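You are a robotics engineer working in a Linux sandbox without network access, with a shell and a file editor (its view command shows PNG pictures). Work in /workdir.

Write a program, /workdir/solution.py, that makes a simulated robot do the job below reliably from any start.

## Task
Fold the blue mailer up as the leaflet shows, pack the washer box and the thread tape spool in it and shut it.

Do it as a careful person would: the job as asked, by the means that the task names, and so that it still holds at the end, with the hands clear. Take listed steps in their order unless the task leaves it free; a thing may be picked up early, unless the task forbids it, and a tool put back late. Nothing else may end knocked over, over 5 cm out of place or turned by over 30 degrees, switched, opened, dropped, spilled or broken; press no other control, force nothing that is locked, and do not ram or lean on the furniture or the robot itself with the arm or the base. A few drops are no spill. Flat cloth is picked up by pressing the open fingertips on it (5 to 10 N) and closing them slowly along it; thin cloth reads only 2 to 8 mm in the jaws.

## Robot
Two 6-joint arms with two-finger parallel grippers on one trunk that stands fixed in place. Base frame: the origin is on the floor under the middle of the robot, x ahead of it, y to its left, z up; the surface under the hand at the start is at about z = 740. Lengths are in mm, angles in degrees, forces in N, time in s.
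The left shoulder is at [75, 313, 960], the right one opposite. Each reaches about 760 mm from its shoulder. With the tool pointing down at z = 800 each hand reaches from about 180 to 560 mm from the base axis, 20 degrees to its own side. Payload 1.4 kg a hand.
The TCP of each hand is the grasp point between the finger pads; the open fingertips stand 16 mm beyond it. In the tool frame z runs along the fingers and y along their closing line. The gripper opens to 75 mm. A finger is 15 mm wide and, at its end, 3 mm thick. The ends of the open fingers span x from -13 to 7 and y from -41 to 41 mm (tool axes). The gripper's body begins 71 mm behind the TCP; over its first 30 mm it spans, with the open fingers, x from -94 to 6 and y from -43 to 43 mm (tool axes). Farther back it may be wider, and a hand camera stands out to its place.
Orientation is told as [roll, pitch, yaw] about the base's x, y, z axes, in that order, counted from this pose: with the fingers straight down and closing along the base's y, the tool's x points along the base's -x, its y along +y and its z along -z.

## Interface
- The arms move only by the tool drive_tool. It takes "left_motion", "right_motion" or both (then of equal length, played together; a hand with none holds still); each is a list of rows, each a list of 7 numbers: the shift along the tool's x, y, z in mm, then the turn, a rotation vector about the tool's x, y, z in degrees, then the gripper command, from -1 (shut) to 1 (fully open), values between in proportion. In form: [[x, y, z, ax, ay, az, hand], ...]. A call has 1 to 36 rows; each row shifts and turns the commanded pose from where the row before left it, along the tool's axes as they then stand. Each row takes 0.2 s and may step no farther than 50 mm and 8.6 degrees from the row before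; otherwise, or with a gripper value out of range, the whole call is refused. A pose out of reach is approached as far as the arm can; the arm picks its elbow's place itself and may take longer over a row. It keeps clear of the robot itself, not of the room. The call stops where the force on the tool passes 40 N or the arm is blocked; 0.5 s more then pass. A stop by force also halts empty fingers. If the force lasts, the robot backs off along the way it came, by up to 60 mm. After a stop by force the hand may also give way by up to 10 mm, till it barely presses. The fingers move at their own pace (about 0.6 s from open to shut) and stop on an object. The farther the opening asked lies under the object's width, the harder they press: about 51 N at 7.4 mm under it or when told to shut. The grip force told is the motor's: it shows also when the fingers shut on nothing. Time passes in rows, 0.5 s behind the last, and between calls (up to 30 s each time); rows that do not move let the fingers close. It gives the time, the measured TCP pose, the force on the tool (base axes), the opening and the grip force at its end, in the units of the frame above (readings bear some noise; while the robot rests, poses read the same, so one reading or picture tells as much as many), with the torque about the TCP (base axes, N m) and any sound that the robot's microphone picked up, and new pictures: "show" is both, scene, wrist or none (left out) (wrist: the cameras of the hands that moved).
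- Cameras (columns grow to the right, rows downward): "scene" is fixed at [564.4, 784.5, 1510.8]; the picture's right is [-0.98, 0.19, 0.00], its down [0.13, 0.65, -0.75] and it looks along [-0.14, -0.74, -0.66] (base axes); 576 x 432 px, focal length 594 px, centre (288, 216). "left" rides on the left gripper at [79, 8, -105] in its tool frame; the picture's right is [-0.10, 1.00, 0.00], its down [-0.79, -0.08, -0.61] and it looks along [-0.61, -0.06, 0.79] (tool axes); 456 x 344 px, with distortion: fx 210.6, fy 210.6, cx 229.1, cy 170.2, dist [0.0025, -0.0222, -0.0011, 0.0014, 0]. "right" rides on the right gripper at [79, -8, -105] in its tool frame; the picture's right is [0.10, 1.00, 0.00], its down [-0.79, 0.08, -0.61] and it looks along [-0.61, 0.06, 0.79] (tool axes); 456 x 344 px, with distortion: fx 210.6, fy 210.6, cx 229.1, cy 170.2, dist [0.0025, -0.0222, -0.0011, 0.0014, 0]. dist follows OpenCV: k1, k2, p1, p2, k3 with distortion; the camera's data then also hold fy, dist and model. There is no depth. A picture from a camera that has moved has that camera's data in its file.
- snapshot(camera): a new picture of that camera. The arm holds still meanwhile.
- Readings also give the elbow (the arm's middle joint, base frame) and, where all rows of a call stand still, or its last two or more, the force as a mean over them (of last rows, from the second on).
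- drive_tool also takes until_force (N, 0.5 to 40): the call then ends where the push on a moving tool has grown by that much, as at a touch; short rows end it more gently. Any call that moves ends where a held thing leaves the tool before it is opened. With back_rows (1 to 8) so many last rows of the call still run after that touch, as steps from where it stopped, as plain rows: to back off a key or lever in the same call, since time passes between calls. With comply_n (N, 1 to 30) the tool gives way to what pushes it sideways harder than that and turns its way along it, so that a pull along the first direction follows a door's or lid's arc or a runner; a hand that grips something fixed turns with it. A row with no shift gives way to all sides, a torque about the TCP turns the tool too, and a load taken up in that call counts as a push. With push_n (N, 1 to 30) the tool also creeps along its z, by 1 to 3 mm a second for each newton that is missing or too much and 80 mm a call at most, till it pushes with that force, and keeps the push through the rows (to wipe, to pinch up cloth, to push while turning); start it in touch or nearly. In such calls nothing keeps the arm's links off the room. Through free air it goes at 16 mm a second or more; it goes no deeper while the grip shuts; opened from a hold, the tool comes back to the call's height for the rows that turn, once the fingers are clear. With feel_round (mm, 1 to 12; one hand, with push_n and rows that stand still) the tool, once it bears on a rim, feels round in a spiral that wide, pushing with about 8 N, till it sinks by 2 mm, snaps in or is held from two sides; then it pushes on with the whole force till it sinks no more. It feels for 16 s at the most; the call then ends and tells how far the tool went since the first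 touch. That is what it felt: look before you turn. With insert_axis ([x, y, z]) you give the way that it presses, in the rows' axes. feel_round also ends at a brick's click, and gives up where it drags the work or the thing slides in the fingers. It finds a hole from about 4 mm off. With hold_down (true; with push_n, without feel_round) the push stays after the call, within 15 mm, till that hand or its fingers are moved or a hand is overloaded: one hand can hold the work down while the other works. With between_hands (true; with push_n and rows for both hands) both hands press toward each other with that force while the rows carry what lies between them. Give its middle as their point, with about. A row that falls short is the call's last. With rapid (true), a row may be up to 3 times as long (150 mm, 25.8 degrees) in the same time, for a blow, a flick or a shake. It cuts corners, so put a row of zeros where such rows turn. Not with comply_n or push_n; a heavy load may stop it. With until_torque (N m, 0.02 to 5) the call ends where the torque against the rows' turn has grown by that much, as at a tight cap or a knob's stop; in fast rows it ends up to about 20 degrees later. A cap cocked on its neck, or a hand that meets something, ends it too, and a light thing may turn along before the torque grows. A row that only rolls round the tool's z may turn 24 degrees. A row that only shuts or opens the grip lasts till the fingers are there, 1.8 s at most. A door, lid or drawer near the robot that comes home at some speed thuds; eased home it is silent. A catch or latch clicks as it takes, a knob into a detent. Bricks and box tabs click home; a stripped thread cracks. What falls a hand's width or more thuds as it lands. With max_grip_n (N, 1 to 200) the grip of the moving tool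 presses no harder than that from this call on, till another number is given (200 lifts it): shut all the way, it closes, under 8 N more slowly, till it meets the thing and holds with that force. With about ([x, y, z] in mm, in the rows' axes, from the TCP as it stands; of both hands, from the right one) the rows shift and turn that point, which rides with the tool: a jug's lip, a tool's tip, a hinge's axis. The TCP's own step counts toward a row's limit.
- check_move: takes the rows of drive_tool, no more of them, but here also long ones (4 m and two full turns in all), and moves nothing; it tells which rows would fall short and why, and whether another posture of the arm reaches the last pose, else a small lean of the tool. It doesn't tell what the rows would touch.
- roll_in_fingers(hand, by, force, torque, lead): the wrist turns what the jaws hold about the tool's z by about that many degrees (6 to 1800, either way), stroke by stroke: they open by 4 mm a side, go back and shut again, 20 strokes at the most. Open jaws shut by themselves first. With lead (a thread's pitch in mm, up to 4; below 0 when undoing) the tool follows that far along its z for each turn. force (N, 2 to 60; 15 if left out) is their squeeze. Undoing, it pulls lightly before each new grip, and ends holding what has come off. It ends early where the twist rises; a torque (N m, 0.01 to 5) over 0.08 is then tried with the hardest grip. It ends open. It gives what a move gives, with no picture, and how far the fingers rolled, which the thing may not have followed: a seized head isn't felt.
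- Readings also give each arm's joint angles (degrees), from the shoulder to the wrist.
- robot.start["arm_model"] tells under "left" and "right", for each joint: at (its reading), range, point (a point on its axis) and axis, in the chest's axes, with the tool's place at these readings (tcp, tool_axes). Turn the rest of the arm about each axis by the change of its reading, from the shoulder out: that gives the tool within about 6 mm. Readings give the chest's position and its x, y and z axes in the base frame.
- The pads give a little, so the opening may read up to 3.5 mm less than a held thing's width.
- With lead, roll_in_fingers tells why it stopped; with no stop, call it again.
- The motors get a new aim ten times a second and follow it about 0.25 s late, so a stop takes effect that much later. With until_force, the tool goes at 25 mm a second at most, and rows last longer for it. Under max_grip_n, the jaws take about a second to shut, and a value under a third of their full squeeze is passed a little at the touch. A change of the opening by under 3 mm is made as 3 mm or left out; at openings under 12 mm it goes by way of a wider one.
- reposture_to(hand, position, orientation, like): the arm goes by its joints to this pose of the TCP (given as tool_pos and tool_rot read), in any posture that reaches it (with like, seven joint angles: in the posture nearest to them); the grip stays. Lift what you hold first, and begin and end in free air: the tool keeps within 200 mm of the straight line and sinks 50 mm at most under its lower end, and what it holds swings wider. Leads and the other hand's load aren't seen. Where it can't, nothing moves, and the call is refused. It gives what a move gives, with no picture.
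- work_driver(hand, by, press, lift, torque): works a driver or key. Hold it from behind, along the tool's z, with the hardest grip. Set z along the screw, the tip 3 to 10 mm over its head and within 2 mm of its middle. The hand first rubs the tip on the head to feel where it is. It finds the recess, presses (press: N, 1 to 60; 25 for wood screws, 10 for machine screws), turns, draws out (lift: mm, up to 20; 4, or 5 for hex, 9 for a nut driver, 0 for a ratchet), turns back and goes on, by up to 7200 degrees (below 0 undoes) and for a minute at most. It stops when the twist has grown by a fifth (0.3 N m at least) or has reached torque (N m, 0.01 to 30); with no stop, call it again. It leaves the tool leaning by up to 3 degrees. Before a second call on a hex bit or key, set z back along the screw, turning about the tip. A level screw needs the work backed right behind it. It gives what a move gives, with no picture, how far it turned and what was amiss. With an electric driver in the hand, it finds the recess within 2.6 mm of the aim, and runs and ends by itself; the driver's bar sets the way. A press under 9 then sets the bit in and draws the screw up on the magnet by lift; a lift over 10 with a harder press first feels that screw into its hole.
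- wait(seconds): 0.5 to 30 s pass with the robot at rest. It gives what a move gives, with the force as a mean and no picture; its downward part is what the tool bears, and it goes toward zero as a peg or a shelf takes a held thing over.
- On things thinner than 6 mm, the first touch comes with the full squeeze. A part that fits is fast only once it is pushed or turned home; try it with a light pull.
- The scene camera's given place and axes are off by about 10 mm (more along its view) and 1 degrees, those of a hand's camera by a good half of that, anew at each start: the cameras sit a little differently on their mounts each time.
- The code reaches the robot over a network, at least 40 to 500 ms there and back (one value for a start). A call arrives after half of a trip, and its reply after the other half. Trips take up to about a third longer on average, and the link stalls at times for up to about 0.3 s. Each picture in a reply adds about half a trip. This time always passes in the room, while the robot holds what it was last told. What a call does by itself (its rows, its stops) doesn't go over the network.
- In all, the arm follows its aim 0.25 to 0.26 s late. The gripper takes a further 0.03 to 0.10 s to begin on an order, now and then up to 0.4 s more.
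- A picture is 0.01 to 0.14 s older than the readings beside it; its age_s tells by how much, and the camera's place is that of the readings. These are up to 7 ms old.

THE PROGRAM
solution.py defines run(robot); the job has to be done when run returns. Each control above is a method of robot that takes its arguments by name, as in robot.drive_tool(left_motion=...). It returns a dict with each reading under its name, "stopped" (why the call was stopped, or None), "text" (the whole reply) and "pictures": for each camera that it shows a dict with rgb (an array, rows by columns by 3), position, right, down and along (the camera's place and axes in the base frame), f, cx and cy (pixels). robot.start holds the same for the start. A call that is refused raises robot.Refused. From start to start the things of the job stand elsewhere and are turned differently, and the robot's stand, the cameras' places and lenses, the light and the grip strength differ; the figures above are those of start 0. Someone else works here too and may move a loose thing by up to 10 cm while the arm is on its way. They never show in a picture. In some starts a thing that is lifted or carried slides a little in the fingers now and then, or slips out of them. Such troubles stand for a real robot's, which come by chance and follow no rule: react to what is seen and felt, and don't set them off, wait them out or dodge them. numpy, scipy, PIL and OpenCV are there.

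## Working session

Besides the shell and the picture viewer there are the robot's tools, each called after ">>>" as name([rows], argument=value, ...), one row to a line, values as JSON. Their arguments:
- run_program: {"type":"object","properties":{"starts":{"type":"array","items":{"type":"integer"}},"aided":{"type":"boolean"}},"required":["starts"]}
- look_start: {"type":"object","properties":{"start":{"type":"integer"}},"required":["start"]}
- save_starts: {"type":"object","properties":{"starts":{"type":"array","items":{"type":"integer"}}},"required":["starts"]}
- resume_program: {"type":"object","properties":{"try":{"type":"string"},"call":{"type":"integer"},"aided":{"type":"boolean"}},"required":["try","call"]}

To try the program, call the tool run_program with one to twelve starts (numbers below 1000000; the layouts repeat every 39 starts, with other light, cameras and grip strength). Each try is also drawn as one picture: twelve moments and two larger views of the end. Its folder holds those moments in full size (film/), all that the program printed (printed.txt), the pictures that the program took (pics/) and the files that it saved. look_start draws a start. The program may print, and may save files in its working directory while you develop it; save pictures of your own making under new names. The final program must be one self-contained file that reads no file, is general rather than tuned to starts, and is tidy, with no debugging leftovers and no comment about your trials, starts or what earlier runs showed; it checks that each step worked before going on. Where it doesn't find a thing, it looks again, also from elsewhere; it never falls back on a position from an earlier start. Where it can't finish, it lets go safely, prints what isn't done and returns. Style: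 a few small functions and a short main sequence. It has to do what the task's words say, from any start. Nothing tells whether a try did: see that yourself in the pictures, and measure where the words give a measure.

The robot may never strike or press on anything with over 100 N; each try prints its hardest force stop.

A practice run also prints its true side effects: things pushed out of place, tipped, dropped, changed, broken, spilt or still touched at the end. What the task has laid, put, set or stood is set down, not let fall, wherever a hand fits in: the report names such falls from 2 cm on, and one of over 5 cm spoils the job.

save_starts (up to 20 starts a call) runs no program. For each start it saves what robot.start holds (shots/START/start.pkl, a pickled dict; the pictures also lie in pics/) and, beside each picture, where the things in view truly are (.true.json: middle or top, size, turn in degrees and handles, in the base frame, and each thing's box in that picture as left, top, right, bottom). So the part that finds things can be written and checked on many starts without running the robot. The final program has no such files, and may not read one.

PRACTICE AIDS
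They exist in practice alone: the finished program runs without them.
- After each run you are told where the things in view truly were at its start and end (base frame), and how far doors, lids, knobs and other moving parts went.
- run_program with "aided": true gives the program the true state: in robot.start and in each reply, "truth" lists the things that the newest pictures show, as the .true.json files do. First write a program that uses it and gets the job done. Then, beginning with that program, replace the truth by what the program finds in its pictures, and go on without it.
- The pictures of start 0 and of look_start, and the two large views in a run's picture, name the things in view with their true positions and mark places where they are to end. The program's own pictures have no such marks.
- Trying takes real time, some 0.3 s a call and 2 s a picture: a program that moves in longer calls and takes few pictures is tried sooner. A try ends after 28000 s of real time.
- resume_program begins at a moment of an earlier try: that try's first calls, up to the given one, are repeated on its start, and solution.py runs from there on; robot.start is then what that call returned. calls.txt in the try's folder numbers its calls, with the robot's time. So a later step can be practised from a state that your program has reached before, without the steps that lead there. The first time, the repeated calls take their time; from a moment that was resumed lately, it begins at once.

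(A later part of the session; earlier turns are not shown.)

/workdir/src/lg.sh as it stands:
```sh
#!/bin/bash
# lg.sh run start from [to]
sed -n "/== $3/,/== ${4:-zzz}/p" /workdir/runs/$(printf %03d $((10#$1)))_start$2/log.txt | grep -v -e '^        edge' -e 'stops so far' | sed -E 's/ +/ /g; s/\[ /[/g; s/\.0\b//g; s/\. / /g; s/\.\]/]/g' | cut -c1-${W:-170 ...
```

```bash
cd /workdir/src; sed -n 1,520p steps.py
```

```text
# ---------------------------------------------------------------- looking round

STANDS = [frame(p=shift) @ flat(0, 0, -90) for shift in ((0, 0, 0), (60, 120, 60), (90, -60, 60))]
SURVEY = (([340, 350, 230], [0, -.2, 1], [1, -.2, 0]), ([140, 380, 230], [.25, -.2, 1], [1, -.2, 0]),
          ([260, 450, 220], [0, -.35, 1], [0, -1, 0]))
WORK_VIEWS = (([130, -40, 110], [.15, -.5, .85], [0, -1, 0]), ([135, 0, 150], [0, -.2, 1], [1, 0, 0]),
              ([190, 20, 120], [.55, .1, .83], [-1, 0, 0]), ([130, 0, 120], [.5, 0, .85], [1, 0, 0]),
              ([190, -50, 150], [.62, -.2, .75], [0, -1, 0]))


def survey(cell):
    """Finds the blank, the table and the goods, and chooses where to work."""
    views = []
    for stand in STANDS:
        views += cell.tour(stand, SURVEY)
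        for arm in cell.arms.values():
            own = [view for view in views if view.arm is arm]
            tints = np.array([view.tint(2, 0) for view in own])
            arm.mount, arm.cast = find_mount(own), np.median([arm.cast, *tints[tints > .17]])
        if (blank := find_blank(views)) is not None:
            break
    check(blank is not None, "the blank isn't to be seen")
    cell.box = blank
    cell.see_blank(views)
    cell.goods = {good: find_good(views, good, cell.table, cell.box @ panel_frames({})) for good in GOODS}
    cell.bench, cell.edge_pose = choose_bench(cell.table), choose_edge_pose(cell.table)
    cell.turning = choose_turning_place(cell.table, cell.box, cell.edge_pose)


def choose_bench(table):
    """The pose for folding: between the arms, well on the table, and with room for the right forearm."""
    def amiss(bench):
        rooms = table.depth(bench[:3, 3]), *table.room_at(apply(bench, [[70, 0, 0], [260, 130, 0]]))
        return abs(bench[1, 3]) + np.maximum(np.subtract([80, 60, 50], rooms), 0) @ [9, 9, 3]
    return min((flat(400, y, -90 + y / 10) for y in range(-160, 61, 4)), key=amiss)


def at_edge(table, x, yaw):
    """The blank's pose with its front wall over the table's edge, this far along the edge."""
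    overhang = 22 + 28 * abs(table.inward[1])       # an edge that runs along the trunk leaves the hand less room
    out = table.depth(turn(UP, yaw) @ FRONT_RIM) + overhang
    return flat(*(x * np.cross(UP, table.inward) - out * table.inward)[:2], yaw)


def crowding(table, points):
    """About how many of these points lie on or beside something that stands on the table."""
    return np.sum(np.clip(1 - table.room_at(points) / 20, 0, 1) * (table.depth(points) > 35))


def choose_edge_pose(table):
    """The pose at the edge that leaves the arms the most leeway for swinging the floor up."""
    def score(box):
        rim = apply(box, RIM_START)
        aims = [(-1, each) for each in swing_aims(box)] + [(1, hold_back_wall(box, height)) for height in (5, 60)]
        ease = min(15, *(joint_leeway(side, each.pose) for side, each in aims))
        gap = min(70, rim[RIM_START[:, 1] < 54, 0].min() - 110, *(trunk_gap(each.pose) for _, each in aims))
        return ease + gap / 3 - abs(place(box)[2] - square) / 10 - crowding(table, rim)
    square = np.degrees(np.arctan2(-table.inward[0], table.inward[1]))
    return max((at_edge(table, x, square + d) for x in range(-100, 440, 20) for d in range(-28, 29, 4)), key=score)


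# ---------------------------------------------------------------- sliding the blank

MIDDLE = frame(p=[0, 50, 0])
PRESS_POINTS = ((0, -60), (0, 20), (0, 100), (0, 210), (150, 0), (60, 165), (60, -50),
                (-150, 0), (-60, 165), (-60, -50))


def route(box, goal, turning):
    """The blank's poses after each stroke on its way to the goal. A wide turn is made at the turning place."""
    here, end, lays = place(box @ MIDDLE), place(goal @ MIDDLE), []
    while not lays or norm(way) > 1:
        way = end - here
        way[2] = (way[2] + 180) % 360 - 180
        if abs(way[2]) > 30:
            way[:2] = turning[:2] - here[:2]
            way[2] *= norm(way[:2]) < 90
        here = here + way / max(1, norm(way[:2]) / 80, abs(way[2]) / 22)
        lays.append(flat(*here) @ inv(MIDDLE))
    return lays


def choose_turning_place(table, box, goal):
    """Where to turn the blank, so that it sweeps nothing away and doesn't hang far over the edge."""
    def cost(turning):
        lays = route(box, goal, turning)
        rims = np.vstack([apply(lay, RIM_START) for lay in lays])
        return len(lays) + crowding(table, rims) / 3 + np.sum(table.depth(rims) < -50) / 15
    middle, along = apply(goal, MIDDLE[:3, 3]), np.cross(UP, table.inward)
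    places = [middle + x * along + y * table.inward for x in range(-200, 41, 40) for y in range(0, 101, 20)]
    return min(places, key=cost)


def press(side, point, height, force=(0, 0, 0), pace=25):
    """Closed fingertips over a point of the table, leaning back as far as the reach asks."""
    reach = (point - shoulder(side)) * [1, 1, 0]
    wrist = UP - unit(reach) * np.interp(norm(reach), [380, 650], [0, .8]) + [0, -.25 * side, 0]
    return aim(np.eye(4), point + height * UP, wrist, [-.3, -side, 0], force=force, pace=pace)


def choose_press_points(table, box, target):
    """For each hand where a stroke starts and ends, allowing for slip: far apart, on the table and within reach."""
    def ease(side, ends):
        poses = [press(side, end, 5).pose for end in ends]
        return min(*(leeway(side, pose) for pose in poses), *(table.room_at(ends) - 25),
                   *(440 - table.depth(apply(pose, np.vstack(HAND))).max() for pose in poses))

    def score(pair):
        (right, _, right_ease), (left, _, left_ease) = pair
        gap = clearance(press(1, right[0], 5).pose, apply(press(-1, left[0], 5).pose, np.vstack(HAND)))
        gap = min(gap - 60, (left - right)[:, 1].min() - 70)
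        return 30 * min(right_ease, left_ease, gap / 3, 10) + norm(left[0] - right[0])
    ends = [np.array([apply(pose, [*point, 0]) for pose in (box, target)]) for point in PRESS_POINTS]
    ends = [np.array([start, end + (end - start) * (.15 + 9 / max(norm(end - start), 6))]) for start, end in ends]
    options = [[(each, side, ease(side, each)) for each in ends] for side in NAME]
    return {side: each for each, side, _ in max(product(*options), key=score)}


def stroke(cell, target):
    """Presses on the blank with both hands and slides it toward the target."""
    points, ways = choose_press_points(cell.table, cell.box, target), {}
    for side, (start, end) in points.items():
        pull = 3.5 * (end - start) / max(norm(end - start), 10) - 9 * UP
        ways[side] = [press(side, start, 70, pace=45), press(side, start, 22), press(side, start, 7, pace=6),
                      press(side, start, 4, -9 * UP, 10), press(side, start, 4, pull), press(side, end, 4, pull, 12),
                      press(side, end, 5, pace=10), press(side, end, 30, pace=15),
                      press(side, end - [0, 70 * side, 0], 130, pace=40).opened(75)]
    cell.move(ways)
    cell.box = target
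    cell.see_blank([cell.view(side) for side in NAME])


def lies_at_edge(cell):
    off = place(inv(cell.edge_pose) @ cell.box)
    out = cell.table.inward @ (apply(cell.box, FRONT_RIM) - apply(cell.edge_pose, FRONT_RIM))
    return abs(off[0]) < 20 and abs(off[2]) < 5 and abs(out) < 7


def slide_to_edge(cell):
    for _ in range(20):
        along = cell.edge_pose[:3, 3] @ np.cross(UP, cell.table.inward)
        cell.edge_pose = at_edge(cell.table, along, place(cell.edge_pose)[2])
        if lies_at_edge(cell):
            return
        stroke(cell, route(cell.box, cell.edge_pose, cell.turning)[0])
    raise Trouble("the blank doesn't slide to the table's edge")


def measure_arms(cell):
    """Learns the arms' errors in the postures of the work."""
    cell.see_blank(cell.tour(cell.bench, WORK_VIEWS))


# ---------------------------------------------------------------- front and back wall

FRONT_RIM, SLOPE, SWING = np.array([-50, -112, 0]), 67, 104      # where the finger hooks, how steeply, how far


def walled(box, side, wall, angle):
    """A wall's frame: x along its crease toward this side, y into the box and z up the wall."""
    R = [[1, 0, 0], [0, -wall * sin(angle), wall * cos(angle)], [0, cos(angle), sin(angle)]]
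    return sided(box, side) @ frame(R, [0, wall * HALF_DEPTH, 1.5])


def tipped(box, angle):
    """The mailer's frame with the floor swung up about the back crease."""
    return box @ panel_frames({"floor": angle})[0]


def hold_back_wall(box, height, force=0):
    back = np.interp(place(box)[2], [-115, -98], [.58, .44])
    return aim(box, [55, 84, height], [.56, back, .6], [1, 0, 0], force=[0, 0, -force])


def hook(box, angle, force=0):
    """The left hand's lower finger under the front wall, with the floor swung up by this angle."""
    def ray(a):
        return np.array([0, -cos(a), sin(a)])
    slope = np.interp(angle, [10, 45], [SLOPE, 60])
    point = apply(tipped(np.eye(4), angle), FRONT_RIM) - 25 * ray(max(angle, slope))
    push = force * (ray(angle + 90) - ray(angle) * (angle < slope))
    return aim(box, point, ray(slope), [-1, 0, 0], 72, UP, push, pace=14)


def under_rim(box, raised=0):
    """The left hand's way down past the front wall's rim and under it, upright at first to keep off the trunk."""
    way = ((-12, 130, 80, 40), (-12, 30, 84, 35), (-10, 0, 83, 15), (-4, -13, 74, 10), (8, -26, SLOPE, 10))
    rim = apply(tipped(np.eye(4), raised), FRONT_RIM)
    return [aim(box, rim + [0, y, z], [0, -cos(slope), sin(slope)], [-1, 0, 0], 72, UP, pace=pace)
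            for y, z, slope, pace in way]


def wall_load(F, height, press, torque):
    """The force and the torque of a pinch so high up a wall that presses the crease down and bends the wall inward."""
    down = F[:3, :3].T @ [0, 0, -press]
    return down, np.cross([0, 0, -height], down) - [torque, 0, 0]


def wall_grip(box, side, angle, gap=0, press=0, torque=0, tilt=38, pace=14):
    """A hand's pinch on the front wall."""
    F = walled(box, side, -1, angle)
    return aim(F, [44, 0, 34], tilted(tilt), [1, 0, 0], gap, None, *wall_load(F, 34, press, torque), pace)


def front_grip(box, angle, gap=0, **loads):
    """The left hand's steeper pinch, which it keeps while the front wall turns a long way."""
    return wall_grip(box, -1, angle, gap, tilt=24, **loads)


def swing_aims(box):
    """The left hand's chief poses while it swings the floor up and lays it down again."""
    return [*under_rim(box)[1:], hook(box, 50), hook(box, SWING), front_grip(tipped(box, 57), 5), front_grip(box, 72)]


def pinches_card(cell, side):
    return 1 < cell.arms[side].opening < 7


def swing_floor(cell):
    """Creases the back wall: the right hand holds it down, and the left one swings the floor up over it.
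    On its way back the left hand pinches the front wall."""
    raised = max(cell.angles["back"], 0)
    if raised < 8:
        slide_to_edge(cell)
    box, lifted = cell.box, hold_back_wall(cell.box, 15)
    cell.go(1, hold_back_wall(box, 12).shifted(110 * UP, 40), hold_back_wall(box, 30), hold_back_wall(box, 9),
            hold_back_wall(box, 5, 11))
    cell.go(-1, *under_rim(box, raised),
            *(hook(box, angle, .7 + angle / 130) for angle in np.linspace(raised + 10, SWING, 9)))
    cell.wait(3)
    cell.go(-1, hook(box, 85), hook(box, 65), *(front_grip(tipped(box, 57), 3, gap) for gap in (66, 20, 0, 0)))
    cell.angles["floor"] = 57
    cell.rest({1: [hold_back_wall(box, 9), lifted, lifted.backed(60)]})


def catch_front(cell):
    """Pinches the front wall where it has been left standing."""
    floor = cell.angles["floor"]
    around = front_grip(tipped(cell.box, floor), max(cell.angles["front"], 57 - floor), 72)
    cell.go(-1, around.backed(60).shifted(50 * UP, 40), around.backed(45), around, around.opened(0), around.opened(0))


def bend_front(cell):
    """Lays the floor down by the pinched front wall, takes it to the bench and bends that wall well over."""
    box, turned = cell.box, yawed(cell.bench, 24)
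    way, lower = untwist(inv(box) @ turned), [angle for angle in (45, 33, 20) if angle < cell.angles["floor"]]
    cell.go(-1, *(front_grip(tipped(box, angle), 72 - 1.2 * angle, press=1) for angle in lower),
            front_grip(box, 74, press=2, torque=110),
            *(front_grip(box @ twist(way * share), 85, press=2, torque=130) for share in np.linspace(0, 1, 5)),
            *(front_grip(turned, angle, press=1 + angle / 50, torque=2.1 * angle) for angle in (100, 115, 128, 140)))
    check(pinches_card(cell, -1), "the front wall has slipped from the fingers")
    cell.wait(11)
    cell.box, cell.angles["floor"] = yawed(cell.bench, -10), 0
    cell.go(-1, front_grip(turned, 115, press=1, torque=100), front_grip(turned, 88, press=1),
            front_grip(cell.box, 88, press=1), front_grip(cell.box, 85))
    let_go(cell, -1)


def crease_front(cell):
    """Raises the front wall, and the back wall by half. After a mishap either the floor or the lid may lie flat."""
    if cell.tries:
        cell.look(*({"floor": floor, "back": back, "front": front} for floor, back, front in
                    ((0, 0, 0), (25, 25, 0), (50, 50, 0), (0, 45, 25), (0, 45, 60))))
    if cell.angles["floor"] < 40 and cell.angles["front"] < 20:
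        swing_floor(cell)
    else:
        catch_front(cell)
    check(pinches_card(cell, -1), "the front wall wasn't caught")
    bend_front(cell)
    cell.look({"front": 81, "back": 45})
    check(cell.angles["front"] > 72, "the front wall doesn't stay up")


def let_go(cell, side, distance=70, gap=30):
    """Opens a hand and draws it back."""
    cell.hold(None)
    here = cell.arms[side].aim
    slack = Aim(here.pose, gap)
    cell.rest({side: [here.opened(here.gap), slack, slack.backed(distance), slack.backed(distance).shifted(40 * UP)]})


def crease_back(cell):
    """Bends the back wall well over by its right ear."""
    def grip(angle, gap=0, torque=0, out=0, pace=14):
        F = walled(box, 1, 1, angle)
        load = wall_load(F, 33, torque / 108 + (torque > 0), torque)
        return aim(F, [104 + out, 0, 33 + out / 4], tilted(30), [-1, 0, 0], gap, None, *load, pace)
    box, rest = cell.box, cell.angles["back"]
    first = max(rest, 47) + 10
    cell.go(1, grip(80, 45, out=90, pace=40), grip(first, 45, out=45, pace=30), grip(first, 45, pace=20),
            grip(first), grip(first))
    check(pinches_card(cell, 1), "the back wall wasn't caught")
    cell.go(1, *(grip(angle, torque=4 * (angle - max(rest, angle / 2))) for angle in np.linspace(first + 15, 140, 5)))
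    cell.wait(11)
    cell.rest({1: [grip(110, torque=100), grip(84), grip(84, 30), grip(84, 30, out=45, pace=30),
                   grip(84, 30, out=90, pace=40)]})
    cell.look({"back": 78})
    check(cell.angles["back"] > 68, "the back wall doesn't stay up")


def take_front_wall(cell, side):
    """One hand takes the box by its front wall and holds it at the bench."""
    if cell.holder == side:
        return
    if cell.holder:
        let_go(cell, cell.holder)
        cell.look()
    around = wall_grip(cell.box, side, cell.angles["front"], 36, pace=20)
    cell.go(side, around.backed(70).shifted(50 * UP, 40), around.backed(45), around, around.opened(0),
            wall_grip(cell.box, side, 88, press=1), wall_grip(cell.bench, side, 88, press=2))
    check(pinches_card(cell, side), "the front wall wasn't caught")
    cell.box, cell.angles["front"] = cell.bench, 88
    cell.hold(side)
    cell.look()


def back_to_bench(cell):
    """Slides the box back if it has wandered from the bench."""
    off = place(inv(cell.bench) @ cell.box)
    if norm(off[:2]) > 25 or abs(off[2]) > 8:
        take_front_wall(cell, -1)
        let_go(cell, -1)
        cell.look()


# ---------------------------------------------------------------- ears and sides

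def fold_ear(cell, side, wall):
    """Pokes an ear far inward, so that it springs back to square. At first its wall comes along."""
    def poke(angle, force=0, clear=0):
        F = walled(cell.box, side, wall, np.interp(angle, [70, 110], [90, rest]))
        normal = np.array([-sin(angle), cos(angle), 0])
        height = np.interp(angle, [40, 70, 130], [25, 17, 8]) if wall > 0 else 17
        lean = np.interp(angle, [0, 60, 150], [-.05, .05, .45])
        return aim(F, [85 + 36 * cos(angle), 36 * sin(angle), height] - (5 + clear) * normal,
                   tilted(np.interp(height, [17, 25], [35, 41])) + [0, lean, 0], [-1, 0, 0],
                   force=force * (normal - .35 * UP * (angle > 95)), pace=14)
    take_front_wall(cell, -side)
    ear, rest = named(side, WALL[wall] + " ear"), cell.angles[WALL[wall]]
    before, after = poke(0, clear=12 + .7 * (90 - rest)), poke(85, clear=8)
    cell.go(side, before.backed(70, 40), before.backed(35), before,
            *(poke(angle, 1.5 + angle / 165) for angle in np.linspace(20, 150 if wall > 0 else 144, 7)))
    cell.wait(6)
    cell.rest({side: [poke(125, 1), poke(105), after, after.backed(70)]})
    cell.look({ear: 88})
    check(cell.angles[ear] > 65, "an ear doesn't stay in")


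ROLL = ((45, 50, 40), (70, 48, 40), (100, 45, 39), (115, 42, 38), (130, 38, 37), (145, 33, 36), (160, 30, 32))
SPRUNG = 52, 48, 63      # where the outer wall, the top and the inner wall spring back to if the tabs don't hold


def on_inner_wall(raised, bent, out):
    """A point on the inner wall's outside, with the outer wall raised and the inner one bent over by these angles."""
    legs = ((HEIGHT, raised), (7, raised + bent / 2), (out, raised + bent), (2, raised + bent - 90))
    return np.array([HALF_WIDTH, 0, 1.5]) + sum(length * tilted(90 - angle) for length, angle in legs)


def astride(F, point, tilt, gap, force=(0, 0, 0), pace=12):
    """A hand astride a side of the box, with its inner finger at this point."""
    wrist = tilted(tilt) * cos(32) + [0, -sin(32), 0]
    return aim(F, point, wrist, [0, -1, 0], gap, tilted(90 + tilt), force, pace=pace)


def rolled(box, side, share):
    """The mailer's frame, rolled by this share of what it takes to lift a side well off the table."""
    return frame(p=8 * share * UP) @ box @ hinge([-side * HALF_WIDTH, 0, 0], [0, -side, 0], 15 * share)


def seen_roll(cell, box, side):
    """By which share the box is rolled, as the free hand sees it."""
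    views = [cell.view(side)]
    return min(np.linspace(0, 1, 5), key=lambda each: search_mailer(views, rolled(box, side, each), cell.angles, ())[2])


def roll_box(cell, side):
    """The holding hand rolls the box, and takes it anew if it turns in the fingers instead. Gives where it stood."""
    for _ in range(4):
        box = cell.box
        level, half, full = (wall_grip(rolled(box, side, share), -side, 88) for share in (0, .5, 1))
        cell.go(-side, half, full)
        if seen_roll(cell, box, side) > .7:
            return box
        cell.go(-side, half, level)
        let_go(cell, -side)
        cell.look()
        take_front_wall(cell, -side)
    raise Trouble("the box keeps turning in the fingers")


def raise_side(cell, side):
    """With the box rolled, the free hand gets under the lifted side; then it raises that side."""
    box, under = roll_box(cell, side), on_inner_wall(20, 15, 40)
    F = sided(box, side)
    cell.go(side, *(astride(F, under + [out, 0, up], 58, 0, pace=pace)
                    for out, up, pace in ((70, 20, 40), (42, -18, 25), (8, -15, 20), (0, 0, 20))))
    cell.go(-side, wall_grip(rolled(box, side, .5), -side, 88), wall_grip(box, -side, 88, press=3))
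    cell.go(side, *(astride(F, on_inner_wall(raised, bent, 42), 55, gap, raised / 80 * tilted(-raised - bent))
                    for raised, bent, gap in ((36, 14, 0), (52, 15, 20), (68, 16, 40), (84, 20, 54))))


def rolling(box, side, sprung, bent, prop, out, raised=90, loose=0):
    """One finger props the outer wall so high up, and the other rolls the inner wall over and down.
    An inner wall that has sprung back is half over already, and resists only at the end."""
    point = on_inner_wall(raised, bent, out)
    span = point - ([HALF_WIDTH, 0, 0] + prop * tilted(90 - raised) + 2 * tilted(180 - raised))
    push = [-raised / 45, 0, min(120 - bent, 0) / 14] if sprung else [-1.2 * (bent < 90), 0, -bent / 50]
    return astride(sided(box, side), point + loose / 2 * unit(span), np.degrees(np.arctan2(span[2], -span[0])),
                   norm(span) + loose, np.multiply(push, not loose))


def around_lid(box, side, angle, gap, out=0, pace=20):
    return aim(walled(box, side, 1, angle), [62 + out, 0, 112 + out / 3], tilted(70), UP, gap, pace=pace)


def hold_upright(cell, side):
    """One hand sets the back wall upright, so that its ear is out of the way, and holds the box by the lid."""
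    cell.go(side, *(around_lid(cell.box, side, *each) for each in
                    ((88, 70, 95, 40), (80, 70, 80), (80, 70), (84, 8), (92, 8), (92, 0))))
    check(pinches_card(cell, side), "the lid wasn't caught")
    cell.hold(side)


def seat_tabs(cell, side):
    """Pinches the inner wall to the outer one; then the inner finger alone drags its tabs down into their slots."""
    def inner(x, height, gap, out=0, down=0):
        return astride(F, [x, 0, height], 0, gap, [out, down / 4, -down])
    F = sided(cell.box, side)
    cell.go(side, inner(57, 24, 30, 0, 1), inner(51, 15, 36, 0, 1), inner(49, 4, 38, 0, 3))
    height = cell.arms[side].pose()[2, 3] - TABLE + 10
    for push in (6.5, 8):
        cell.go(side, *(inner(87 - gap, height, gap) for gap in (38, 24, 15, 9, 9, 9)))
        cell.work(inner(78, height, 9, push, 2), inner(78, height, 15, push, 3), *[inner(78, height, 15, push, 16)] * 3,
                  inner(78, height, 15, 2, 8), inner(72, height, 22, 0, 3))
        if cell.clicked:
            break
    cell.work(inner(55, height, 60), inner(55, height, 60).shifted(75 * UP, 25))


def press_side(cell, side):
    """Presses on top of a side with the fingers' slanting edge, so that its tabs click home."""
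    def top(height, force=0, pace=20):
        return aim(sided(cell.box, side), [62, -4, height], tilted(37) + [0, -.12, 0], [-1, 0, 0],
                   force=[0, 0, -force], pace=pace)
    cell.go(side, top(85).backed(45), top(80), top(62, 2, 10), top(61, 24))
    cell.wait(1.5)
    cell.rest({side: [top(61, 2), top(85), top(85).backed(45)]})


def side_angles(side, *angles):
    return {named(side, part): angle for part, angle in zip(("outer", "top", "inner"), angles)}


def stands(cell, side):
    return cell.angles[named(side, "outer")] > 80


def begin_roll(cell, side, sprung):
    """Brings the outer wall upright and the inner wall half over, from flat or from where they have sprung to."""
    if sprung:
        around = [rolling(cell.box, side, sprung, bent, 45, 39, raised, loose)
                  for bent, raised, loose in ((85, 54, 14), (85, 60, 0), (65, 75, 0))]
        cell.go(side, around[0].backed(60, 40), *around)
    else:
        cell.clicked = False
        raise_side(cell, side)
    cell.go(side, *(rolling(cell.box, side, sprung, *each) for each in ROLL[:3]))


def check_side(cell, side):
    """Without a click, a look along the side tells how it has been left. Only after several tries does that do."""
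    if cell.clicked:
        cell.look(side_angles(side, 90, 90, 90))
    else:
        cell.go(side, aim(sided(cell.box, side), *WORK_VIEWS[0], 75, pace=40))
        cell.look(*(side_angles(side, *each) for each in (SPRUNG, (0, 0, 0), (0, 150, 30), (90, 80, 100))))
        cell.rest({side: []})
    check(stands(cell, side), "the side has sprung open")
    check(cell.clicked or cell.tries > 1, "the tabs haven't clicked home")


def fold_side(cell, side):
    """Raises the outer wall, and locks the inner wall over the ears."""
    take_front_wall(cell, -side)
    sprung = cell.angles[named(side, "outer")] > 25
    begin_roll(cell, side, sprung)
    cell.angles.update(side_angles(side, *SPRUNG))
    if not stands(cell, -side):
        let_go(cell, -side)
        hold_upright(cell, -side)
    cell.go(side, *(rolling(cell.box, side, sprung, *each) for each in ROLL[3:]))
    cell.wait(4)
    seat_tabs(cell, side)
    press_side(cell, side)
    let_go(cell, -side, 95, 50)
    cell.angles["front"] = cell.angles["back"] = 88 if cell.clicked or stands(cell, -side) else 82
    check_side(cell, side)


# ---------------------------------------------------------------- the goods

TILTS, LIFT = (32, 42), 30
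FOLDED = {crease: 90 for crease in PANELS if crease.split()[-1] not in ("floor", "lid", "flap", "wing")}


def rim_points(box, angles):
    frames = (box @ panel_frames(angles))[RIM_PANEL]
    return np.einsum("nij,nj->ni", frames[:, :3, :3], RIM_START) + frames[:, :3, 3]


def other_goods(cell, good):
    """The points of each other good that is known to lie on the table."""
    return [apply(pose, other.solid) for other, pose in cell.goods.items() if other is not good and pose is not None]


def grasp(pose, tilt, slope=0, gap=75, force=0, pace=20):
    """The left hand round a good, leaning toward the x of its pose."""
    return aim(pose @ hinge([0, 0, 9], [1, 0, 0], slope), [-tilt / 14, 0, 2 + 6 * sin(tilt)], tilted(tilt),
```

```bash
cd /workdir/src; W=170 ./lg.sh 98 252 sideR goods | head -60; echo; W=170 ./lg.sh 98 6 sideL goods | tail -70; cat x12.py
```

```text
== sideR (call 126)
 #129 take_front_wall:1137 t409 l p[-54 -57 36] e[2.8 -2.7 0.8] o2.5
 LOOK 130 take_front_wall:1142 cpu 0.7 est [397.8 -18.5 -92 ] front=88 back=90 Ri=3 Rfe=96 Rbe=93 Lo=92 Lt=94 Li=88 Lfe=88 Lbe=89
 true [392, -21, 742] -93 t0 front=88 back=89 Rfe=92 Rbe=90? Lo=90 Lt=81 Li=98 Lfe=90 Lbe=90
 #131 roll_box:1209 t412 l p[-51 -55 48] e[-3 -5.8 -5.2] o2.5
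 ROLL 132 0.75 inner z 809 true [388, -12, 764] -92 t14 front=88 back=89 Rfe=92 Rbe=90? Lo=90 Lt=81 Li=98 Lfe=90 Lbe=90
 #133 raise_side:1223 t415 r p[191 1 45] e[0.4 -1.6 -0.6] o0
 #134 raise_side:1225 t417 l p[-43 -56 36] e[-2.7 -2.9 0.4] o2.5
 #135 raise_side:1226 t419 r p[105 -2 83] e[0.2 -3.5 -2.7] o53.8
 #136 begin_roll:1295 t422 r p[68 5 54] e[0.2 5.1 2.1] o47.7
 #137 fold_side:1319 t424 r p[79 6 36] e[-0 6.2 5 ] o19.7
 #139 seat_tabs:1901 t430 r p[70 3 7] e[2.4 2.7 3.3] o36.5
 TEXT 140 stopped in row 6 (right hand): the held thing left the tool; the commanded pose is now the measured one
 #141 seat_tabs:1903 t433 r p[82 2 13] e[4.3 -2.1 -4.3] o11.3
 #143 work:796 t438 r p[84 3 93] e[-0.4 1.5 1 ] o60.3 | l p[-43 -55 36] e[-0.1 -4.7 0.4] o2.5
 #144 press_side:1273 t444 r p[69 -13 55] e[6.9 -8.3 -5.6] o0
 #146 press_side:1275 t452 r p[192 -44 150] e[1 2.3 0.3] o75
 #147 let_go:1107 t458 l p[-188 -48 148] e[0.3 -1.5 -2.1] o73.3
 #148 check_side:1303 t460 r p[129 -44 110] e[-0.8 -4.1 -0.4] o75
 LOOK 150 check_side:1304 cpu 2.2 est [397.7 -16.5 -91.6] front=89 back=88 Ro=51 Rt=50 Ri=69 Rfe=96 Rbe=91 Lo=91 Lt=94 Li=88 Lfe=91 Lbe=90
 true [391, -17, 741] -92 t0 front=89 back=89? Ro=52 Rt=54 Ri=64 Rfe=89 Rbe=89 Lo=90 Lt=81 Li=98? Lfe=90 Lbe=90?
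 #151 check_side:1305 t465 r p[190 -49 148] e[0.3 -1.4 -1.6] o75
TROUBLE fold_side the side has sprung open
 LOOK 153 attempt:1724 cpu 1.3 est [398.9 -17 -91.3] front=89 back=88 Ro=51 Rt=51 Ri=69 Rfe=95 Rbe=90 Lo=92 Lt=93 Li=87 Lfe=92 Lbe=91
 true [391, -17, 741] -92 t0 front=89? back=89? Ro=52 Rt=54 Ri=64 Rfe=89 Rbe=89 Lo=90 Lt=81 Li=98 Lfe=90 Lbe=90
 #154 take_front_wall:1137 t473 l p[-45 -54 38] e[-0 -0.1 2.3] o2.5
 LOOK 155 take_front_wall:1142 cpu 0.8 est [401.8 -13.8 -91.4] front=88 back=88 Ro=51 Rt=51 Ri=68 Rfe=95 Rbe=90 Lo=93 Lt=93 Li=87 Lfe=92 Lbe=91
 true [396, -17, 742] -92 t1 front=89 back=89 Ro=52? Rt=54 Ri=64 Rfe=89 Rbe=89? Lo=90 Lt=81 Li=98 Lfe=90 Lbe=90
 #156 begin_roll:1291 t478 r p[85 -1 69] e[-2.9 -0.4 2.3] o56.1
 #157 begin_roll:1295 t480 r p[66 2 56] e[-3.1 2.5 4.1] o49.4
 #158 fold_side:1319 t482 r p[78 -0 33] e[-2.8 -0.4 2.5] o21.8
 #160 seat_tabs:1257 t488 r p[71 -1 7] e[3.1 -1 3.4] o35.9
 TEXT 161 stopped in row 7 (right hand): the held thing left the tool; the commanded pose is now the measured one
 #162 seat_tabs:1260 t493 r p[86 0 16] e[3.8 -2.3 -1.2] o9.2
 TEXT 163 heard: click, click
 #163 work:796 t497 r p[85 2 12] e[4.8 -2.2 -5 ] o22.3 | l p[-42 -57 37] e[-0.7 -2.1 1.6] o2.5
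 #164 work:796 t499 r p[83 6 92] e[0.4 2.5 -0.1] o59.8 | l p[-42 -57 37] e[-0.7 -1.7 1.6] o2.5
 #165 press_side:1273 t505 r p[68 -14 53] e[6.9 -9.4 -8 ] o0
 #167 press_side:1275 t513 r p[193 -48 149] e[0.6 1.6 -0.8] o75
 #168 let_go:1107 t519 l p[-188 -53 147] e[0.2 -1.3 -2.6] o75
 LOOK 170 check_side:1301 cpu 1.3 est [403.2 -15.2 -91.4] front=88 back=88 Ro=92 Rt=90 Ri=89 Rfe=94 Rbe=91 Lo=92 Lt=92 Li=86 Lfe=93 Lbe=92
 true [396, -16, 741] -92 t0 front=89? back=90? Ro=90 Rt=93 Ri=86 Rfe=90 Rbe=90 Lo=90 Lt=81 Li=98 Lfe=90 Lbe=90
== packS (call 168)
 #171 carry_in:1497 t523 l p[-215 82 142] e[0.4 -0.6 2.3] o75
 #172 reach_over:1421 t525 l p[-251 235 86] e[1.3 0.4 5.7] o75
 #174 pick:1429 t527 l p[-233 263 42] e[-1.4 -2.8 2.6] o75
 CLOSE thread [6.3 -2.9 47.4]
 #176 pick:1435 t530 l p[-219 292 9] e[-0.2 -1.2 2.8] o75
 #177 pick:1436 t533 l p[-220 295 38] e[-0.7 1.6 1.9] o49.8
 #178 carry:1447 t536 l p[-206 -4 37] e[-1.5 -1.7 0.8] o49.8
 LOOK 180 carry_in:1501 cpu 1.3 est [402.3 -14.6 -91.4] front=88 back=88 Ro=91 Rt=91 Ri=89 Rfe=95 Rbe=91 Lo=92 Lt=92 Li=86 Lfe=93 Lbe=93
 true [396, -16, 741] -92 t0 front=89? back=90? Ro=90 Rt=93 Ri=86 Rfe=90 Rbe=90 Lo=90 Lt=81 Li=98 Lfe=90 Lbe=90
 #181 carry:1447 t541 l p[31 15 70] e[-0.1 -0.8 2.3] o49.8
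 #182 put:1453 t544 l p[28 13 9] e[-2.7 -3.5 0.1] o49.8
 #183 put:1456 t546 l p[30 -10 104] e[-1.1 4.2 1.4] o59.6
 #184 carry_in:1505 t549 l p[-189 -49 154] e[-0.1 2.6 3.6] o73.7
 LOOK 186 pack:1513 cpu 1.2 est [403.2 -17.9 -90.6] front=88 back=88 Ro=92 Rt=90 Ri=88 Rfe=94 Rbe=92 Lo=92 Lt=92 Li=85 Lfe=93 Lbe=93
 true [395, -19, 741] -91 t0 front=89? back=90? Ro=90 Rt=93 Ri=86 Rfe=90 Rbe=90 Lo=90 Lt=81 Li=98 Lfe=90 Lbe=90
== packW (call 184)
 #187 carry_in:1497 t553 l p[-215 80 138] e[0.2 -1.9 -2.2] o73.7

 #233 put:1456 t752 l p[-31 -19 106] e[-0.3 -0.8 -0.5] o52
 #234 carry_in:1505 t756 l p[-191 -56 148] e[0.1 -0.5 -1.8] o74.8
 LOOK 236 pack:1513 cpu 1.3 est [402.9 18.5 -91.1] front=89 back=88 Ro=91 Rt=89 Ri=87 Rfe=92 Rbe=90 Lo=92 Lt=88 Li=84 Lfe=93 Lbe=94
 true [397, 16, 741] -91 t0 front=89? back=89? Ro=90 Rt=93 Ri=86 Rfe=90 Rbe=90 Lo=90 Lt=81 Li=98 Lfe=90 Lbe=90
== wingR (call 234)
 #237 take_lid:1542 t766 l p[-62 52 87] e[-2.8 -1.8 -0.9] o2
 LOOK 238 take_lid:1546 cpu 0.8 est [402.5 20.2 -90.6] front=89 back=88 Ro=91 Rt=89 Ri=87 Rfe=92 Rbe=90 Lo=92 Lt=88 Li=84 Lfe=93 Lbe=94
 true [398, 16, 742] -91 t0 front=89 back=90 Ro=90? Rt=93 Ri=86? Rfe=90? Rbe=90? Lo=90 Lt=81 Li=98 Lfe=90 Lbe=90
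 #239 work:796 t772 r p[110 35 102] e[4.4 0 -5.9] o0 | l p[-60 52 87] e[-1.8 -2.2 -0.8] o2.4
 #240 work:796 t774 r p[95 51 107] e[2.5 0.4 -0.8] o45.6 | l p[-60 53 87] e[-0 -4.3 -0.8] o2
 #241 work:796 t776 r p[57 43 101] e[0.1 -1.6 1.4] o27.5 | l p[-60 53 86] e[-0.2 -4 -1.1] o2
 #242 work:796 t778 r p[54 49 98] e[4.2 -0.1 0 ] o13.9 | l p[-60 53 87] e[-0.9 -4 -1 ] o2
 #244 work:796 t787 r p[132 41 124] e[0.4 0.1 -1.8] o41.8 | l p[-60 53 87] e[-0.8 -3.9 -1 ] o2
 #245 fold_wing:1578 t791 r p[194 -43 149] e[-0.8 -0.9 -1.1] o72.4
 LOOK 246 fold_wing:1579 cpu 0.6 est [400.8 17.9 -91.1] front=89 back=89 Ro=90 Rt=89 Ri=87 Rfe=92 Rbe=90 Rw=94 Lo=93 Lt=88 Li=84 Lfe=93 Lbe=95
 true [395, 14, 741] -91 t0 front=89 back=90 Ro=90? Rt=93 Ri=86? Rfe=90? Rbe=90? Rw=94 Lo=90 Lt=81 Li=98 Lfe=90 Lbe=90
== flap (call 245)
 #247 work:796 t797 r p[26 52 204] e[0.3 2 -4.6] o0 | l p[-60 52 87] e[-1.2 -3.6 -1 ] o2
 #248 work:796 t799 r p[28 40 202] e[2.2 1.7 -4.5] o0 | l p[-60 52 86] e[-2.1 -2.9 -1.2] o2.4
 #249 work:796 t800 r p[28 36 200] e[3.3 7.9 -0.4] o0 | l p[-60 51 87] e[-2 -2.8 -1 ] o2.4
 #250 work:796 t801 r p[29 34 199] e[3.5 9.8 2.1] o0 | l p[-60 51 86] e[-2.2 -2.8 -1.1] o2.4
 #251 work:796 t802 r p[29 30 197] e[4 8.3 2.4] o0 | l p[-60 51 86] e[-2.5 -2.6 -1.4] o2.4
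 #252 work:796 t804 r p[30 25 194] e[4.4 4.6 2.1] o0 | l p[-60 51 86] e[-2.6 -2.5 -1.5] o2.4
 #253 work:796 t805 r p[29 14 180] e[4.4 -3.8 -6.1] o0 | l p[-60 52 86] e[-2.6 -2.5 -1.5] o2.4
 #254 work:796 t806 r p[27 15 164] e[3.6 -1.6 -4.7] o0 | l p[-60 52 87] e[-1.8 -3.2 -1 ] o2.4
 #255 work:796 t807 r p[28 19 157] e[3.1 0.7 -2.6] o0 | l p[-60 51 86] e[-0.9 -4.3 -1.3] o2.4
 #257 work:796 t815 r p[50 21 243] e[1.3 1.9 0.1] o0 | l p[-60 51 86] e[-0.8 -4.3 -1 ] o2
 #258 fold_flap:1620 t818 r p[195 -42 149] e[-0 -0.4 -0.7] o74.8
 LOOK 259 fold_flap:1621 cpu 0.8 est [398.9 17.7 -92.1] front=89 back=90 flap=65 Ro=90 Rt=89 Ri=87 Rfe=92 Rbe=90 Rw=94 Lo=93 Lt=88 Li=84 Lfe=93 Lbe=95
 true [394, 13, 742] -92 t0 front=90 back=90 flap=66 Ro=90? Rt=93 Ri=86? Rfe=90? Rbe=90? Rw=94 Lo=90 Lt=81 Li=98 Lfe=90 Lbe=90
== wingL (call 258)
 #260 let_go:1107 t827 l p[-184 -63 150] e[0.9 -2 -0.5] o75.1
 LOOK 262 fold_second_wing:1628 cpu 1.4 est [398.9 14.3 -91.8] front=89 back=90 flap=66 Ro=91 Rt=90 Ri=87 Rfe=91 Rbe=90 Rw=93 Lo=93 Lt=88 Li=84 Lfe=94 Lbe=95
 true [395, 13, 741] -92 t0 front=90? back=90? flap=66? Ro=90 Rt=93 Ri=86 Rfe=90 Rbe=90 Rw=94 Lo=90 Lt=81 Li=98 Lfe=90 Lbe=90
 #263 take_flap:1554 t837 r p[44 36 173] e[-0.3 2.9 -0 ] o2
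 LOOK 264 take_flap:1557 cpu 0.7 est [399.3 12.7 -92 ] front=90 back=90 flap=65 Ro=92 Rt=90 Ri=87 Rfe=91 Rbe=90 Rw=92 Lo=91 Lt=88 Li=84 Lfe=95 Lbe=95
 true [397, 14, 742] -92 t0 front=90 back=90 flap=65 Ro=90 Rt=93 Ri=86 Rfe=90 Rbe=90 Rw=94 Lo=90? Lt=81 Li=98? Lfe=90? Lbe=90?
 #265 work:796 t844 l p[-113 36 106] e[-5.9 0 -1.3] o0 | r p[42 35 173] e[-0.5 2.3 0.1] o2
 #266 work:796 t846 l p[-90 49 108] e[0 -1.6 0.7] o46.2 | r p[42 36 173] e[-3.5 0.1 0.3] o2
 #267 work:796 t848 l p[-61 43 98] e[-2.9 -1.1 -1.6] o28.2 | r p[42 36 173] e[-2.8 0.6 0.1] o2
 #268 work:796 t850 l p[-60 50 97] e[-7 3.9 -0.1] o13.6 | r p[41 35 173] e[0.2 1.7 -0.4] o2
 #270 work:796 t860 l p[-136 41 127] e[-1.2 2 1.1] o41.8 | r p[41 35 173] e[-0.2 1.3 -0.4] o2
 #271 fold_wing:1578 t863 l p[-193 -59 149] e[-1.5 1.1 -0.8] o74.8
 LOOK 272 fold_wing:1579 cpu 0.8 est [399.3 13 -92 ] front=90 back=90 flap=65 Ro=92 Rt=90 Ri=87 Rfe=91 Rbe=90 Rw=91 Lo=90 Lt=88 Li=84 Lfe=95 Lbe=95 Lw=88
 true [395, 13, 742] -92 t0 front=90 back=90 flap=66 Ro=90 Rt=93 Ri=87 Rfe=90 Rbe=90 Rw=94 Lo=90? Lt=81 Li=98? Lfe=90? Lbe=90? Lw=88
 #273 let_go:1107 t871 r p[191 -37 150] e[1.5 0.7 -0.2] o73.1
 LOOK 275 fold_second_wing:1632 cpu 1.3 est [399.9 14.8 -92.1] front=90 back=90 flap=66 Ro=91 Rt=90 Ri=87 Rfe=91 Rbe=90 Rw=93 Lo=92 Lt=87 Li=83 Lfe=95 Lbe=95 Lw=88
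 true [395, 13, 741] -92 t0 front=90? back=90? flap=66? Ro=90 Rt=93 Ri=87 Rfe=90 Rbe=90 Rw=94 Lo=90 Lt=81 Li=98 Lfe=90 Lbe=90 Lw=88
== shut (call 273)
 #276 tuck_flap:1671 t881 r p[1 2 136] e[0.9 -2.3 7.3] o35.7
 LOOK 278 tuck_flap:1673 cpu 1.3 est [398 16.7 -91.9] front=90 back=92 lid=23 flap=107 Ro=94 Rt=90 Ri=87 Rfe=91 Rbe=90 Rw=94 Lo=92 Lt=87 Li=83 Lfe=95 Lbe=95 Lw=87
 true [396, 14, 741] -92 t0 front=90 back=91 lid=23 flap=109 Ro=90 Rt=93 Ri=87 Rfe=90 Rbe=90 Rw=94 Lo=90? Lt=81 Li=98? Lfe=90? Lbe=90? Lw=88
 TEXT 279 stopped in row 1 (right hand): the held thing left the tool; the commanded pose is now the measured one
 #280 tighten_wedge:1660 t888 r p[2 1 129] e[0.4 -5 0.2] o28.9
 LOOK 282 tighten_wedge:1661 cpu 1.4 est [390.5 17 -92.1] front=90 back=92 lid=24 flap=116 Ro=95 Rt=90 Ri=87 Rfe=91 Rbe=90 Rw=96 Lo=91 Lt=87 Li=83 Lfe=95 Lbe=95 Lw=86
 true [388, 15, 741] -92 t0 front=90 back=91 lid=24 flap=130 Ro=90 Rt=93 Ri=87 Rfe=90? Rbe=90 Rw=94 Lo=90? Lt=81 Li=98 Lfe=90? Lbe=90? Lw=88
 #283 tuck_flap:1677 t893 r p[2 -13 106] e[0.5 -5.3 -4.4] o28.9
 LOOK 285 tuck_flap:1679 cpu 1.4 est [390.1 16.8 -92.2] front=91 back=91 lid=49 flap=130 Ro=93 Rt=90 Ri=87 Rfe=91 Rbe=90 Rw=95 Lo=91 Lt=87 Li=83 Lfe=95 Lbe=95 Lw=87
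 true [388, 15, 741] -92 t0 front=90 back=91 lid=48 flap=130 Ro=90 Rt=93 Ri=87 Rfe=90 Rbe=90? Rw=94 Lo=90? Lt=81 Li=98 Lfe=90? Lbe=90? Lw=88
 #286 tuck_flap:1677 t899 r p[4 -29 73] e[2.8 -6.5 -9.5] o29.2
 LOOK 288 tuck_flap:1679 cpu 1.6 est [388.7 14.3 -92.3] front=89 back=93 lid=71 flap=136 Ro=91 Rt=90 Ri=87 Rfe=91 Rbe=90 Rw=95 Lo=91 Lt=87 Li=83 Lfe=95 Lbe=95 Lw=87
 true [385, 13, 741] -92 t0 front=90 back=91 lid=73 flap=128 Ro=90 Rt=93 Ri=87 Rfe=90 Rbe=90? Rw=94 Lo=90? Lt=81 Li=98? Lfe=90 Lbe=90? Lw=88
 #289 shut:1694 t905 r p[1 -50 74] e[0.9 -2.1 -9.9] o66.3
 #290 shut:1695 t906 r p[-1 -52 62] e[-0.8 -1.2 0.5] o66
 #292 shut:1697 t926 r p[191 -28 147] e[0.1 -2.3 -2.7] o75.1
 #293 shut:1698 t928 r p[202 -39 40] e[2.1 0.7 -0.1] o0
 LOOK 295 shut:1700 cpu 1.6 est [367 13.3 -94.9] front=89 back=92 lid=90 flap=88 Ro=91 Rt=90 Ri=87 Rfe=92 Rbe=91 Rw=95 Lo=91 Lt=87 Li=83 Lfe=94 Lbe=95 Lw=87
 true [363, 13, 741] -95 t0 front=89? back=91? lid=91? flap=88? Ro=90 Rt=92 Ri=87 Rfe=90 Rbe=90 Rw=94 Lo=90 Lt=81 Li=98 Lfe=90 Lbe=90 Lw=89
 #296 shut:1701 t933 r p[190 4 154] e[0.6 -0 4.3] o75.1
end 932.8 cpu 63
NAMES='survey clearS clearW slide measure front back earRF earRB earLF earLB sideL sideR packS packW wingR flap wingL shut'.split()
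STEPS=[(n,*s[1:]) for n,s in zip(NAMES,STEPS)]+[('end',None)]
PEEK=()
MODE=[0]; DONE=set()
_seen=seen_roll
def seen_roll(cell, box, side):
    if MODE[0]==1 and side not in DONE:
        DONE.add(side); cell.go(-side,wall_grip(rolled(box,side,.45 if side<0 else .3),-side,88))
    cell.robot.fresh=set(); r=_seen(cell,box,side); T=cell.robot.true
    log('  ROLL',cell.robot.n,r,'inner z',T[named(side,'inner')]['centre'][2],truth_line(cell)); return r
_seat=seat_tabs
def seat_tabs(cell, side):
    if MODE[0]!=2 or cell.tries: return _seat(cell,side)
    def inner(x, height, gap, out=0, down=0):
        return astride(F, [x, 0, height], 0, gap, [out, down / 4, -down])
    F = sided(cell.box, side)
    cell.go(side, inner(57, 24, 30, 0, 1), inner(51, 15, 36, 0, 1), inner(49, 4, 38, 0, 3))
    height = cell.arms[side].pose()[2, 3] - TABLE + 10
    cell.go(side, *(inner(87 - gap, height, gap) for gap in (38, 24, 15, 13, 13, 13))); cell.wait(3)
    cell.work(inner(72, height, 22),inner(55, height, 60), inner(55, height, 60).shifted(75 * UP, 25))
def run(robot):
    MODE[0]=int(robot.start['pictures']['scene']['rgb'].sum())%3; print('MODE',MODE[0]); dev_run(robot,STEPS,'end')
```

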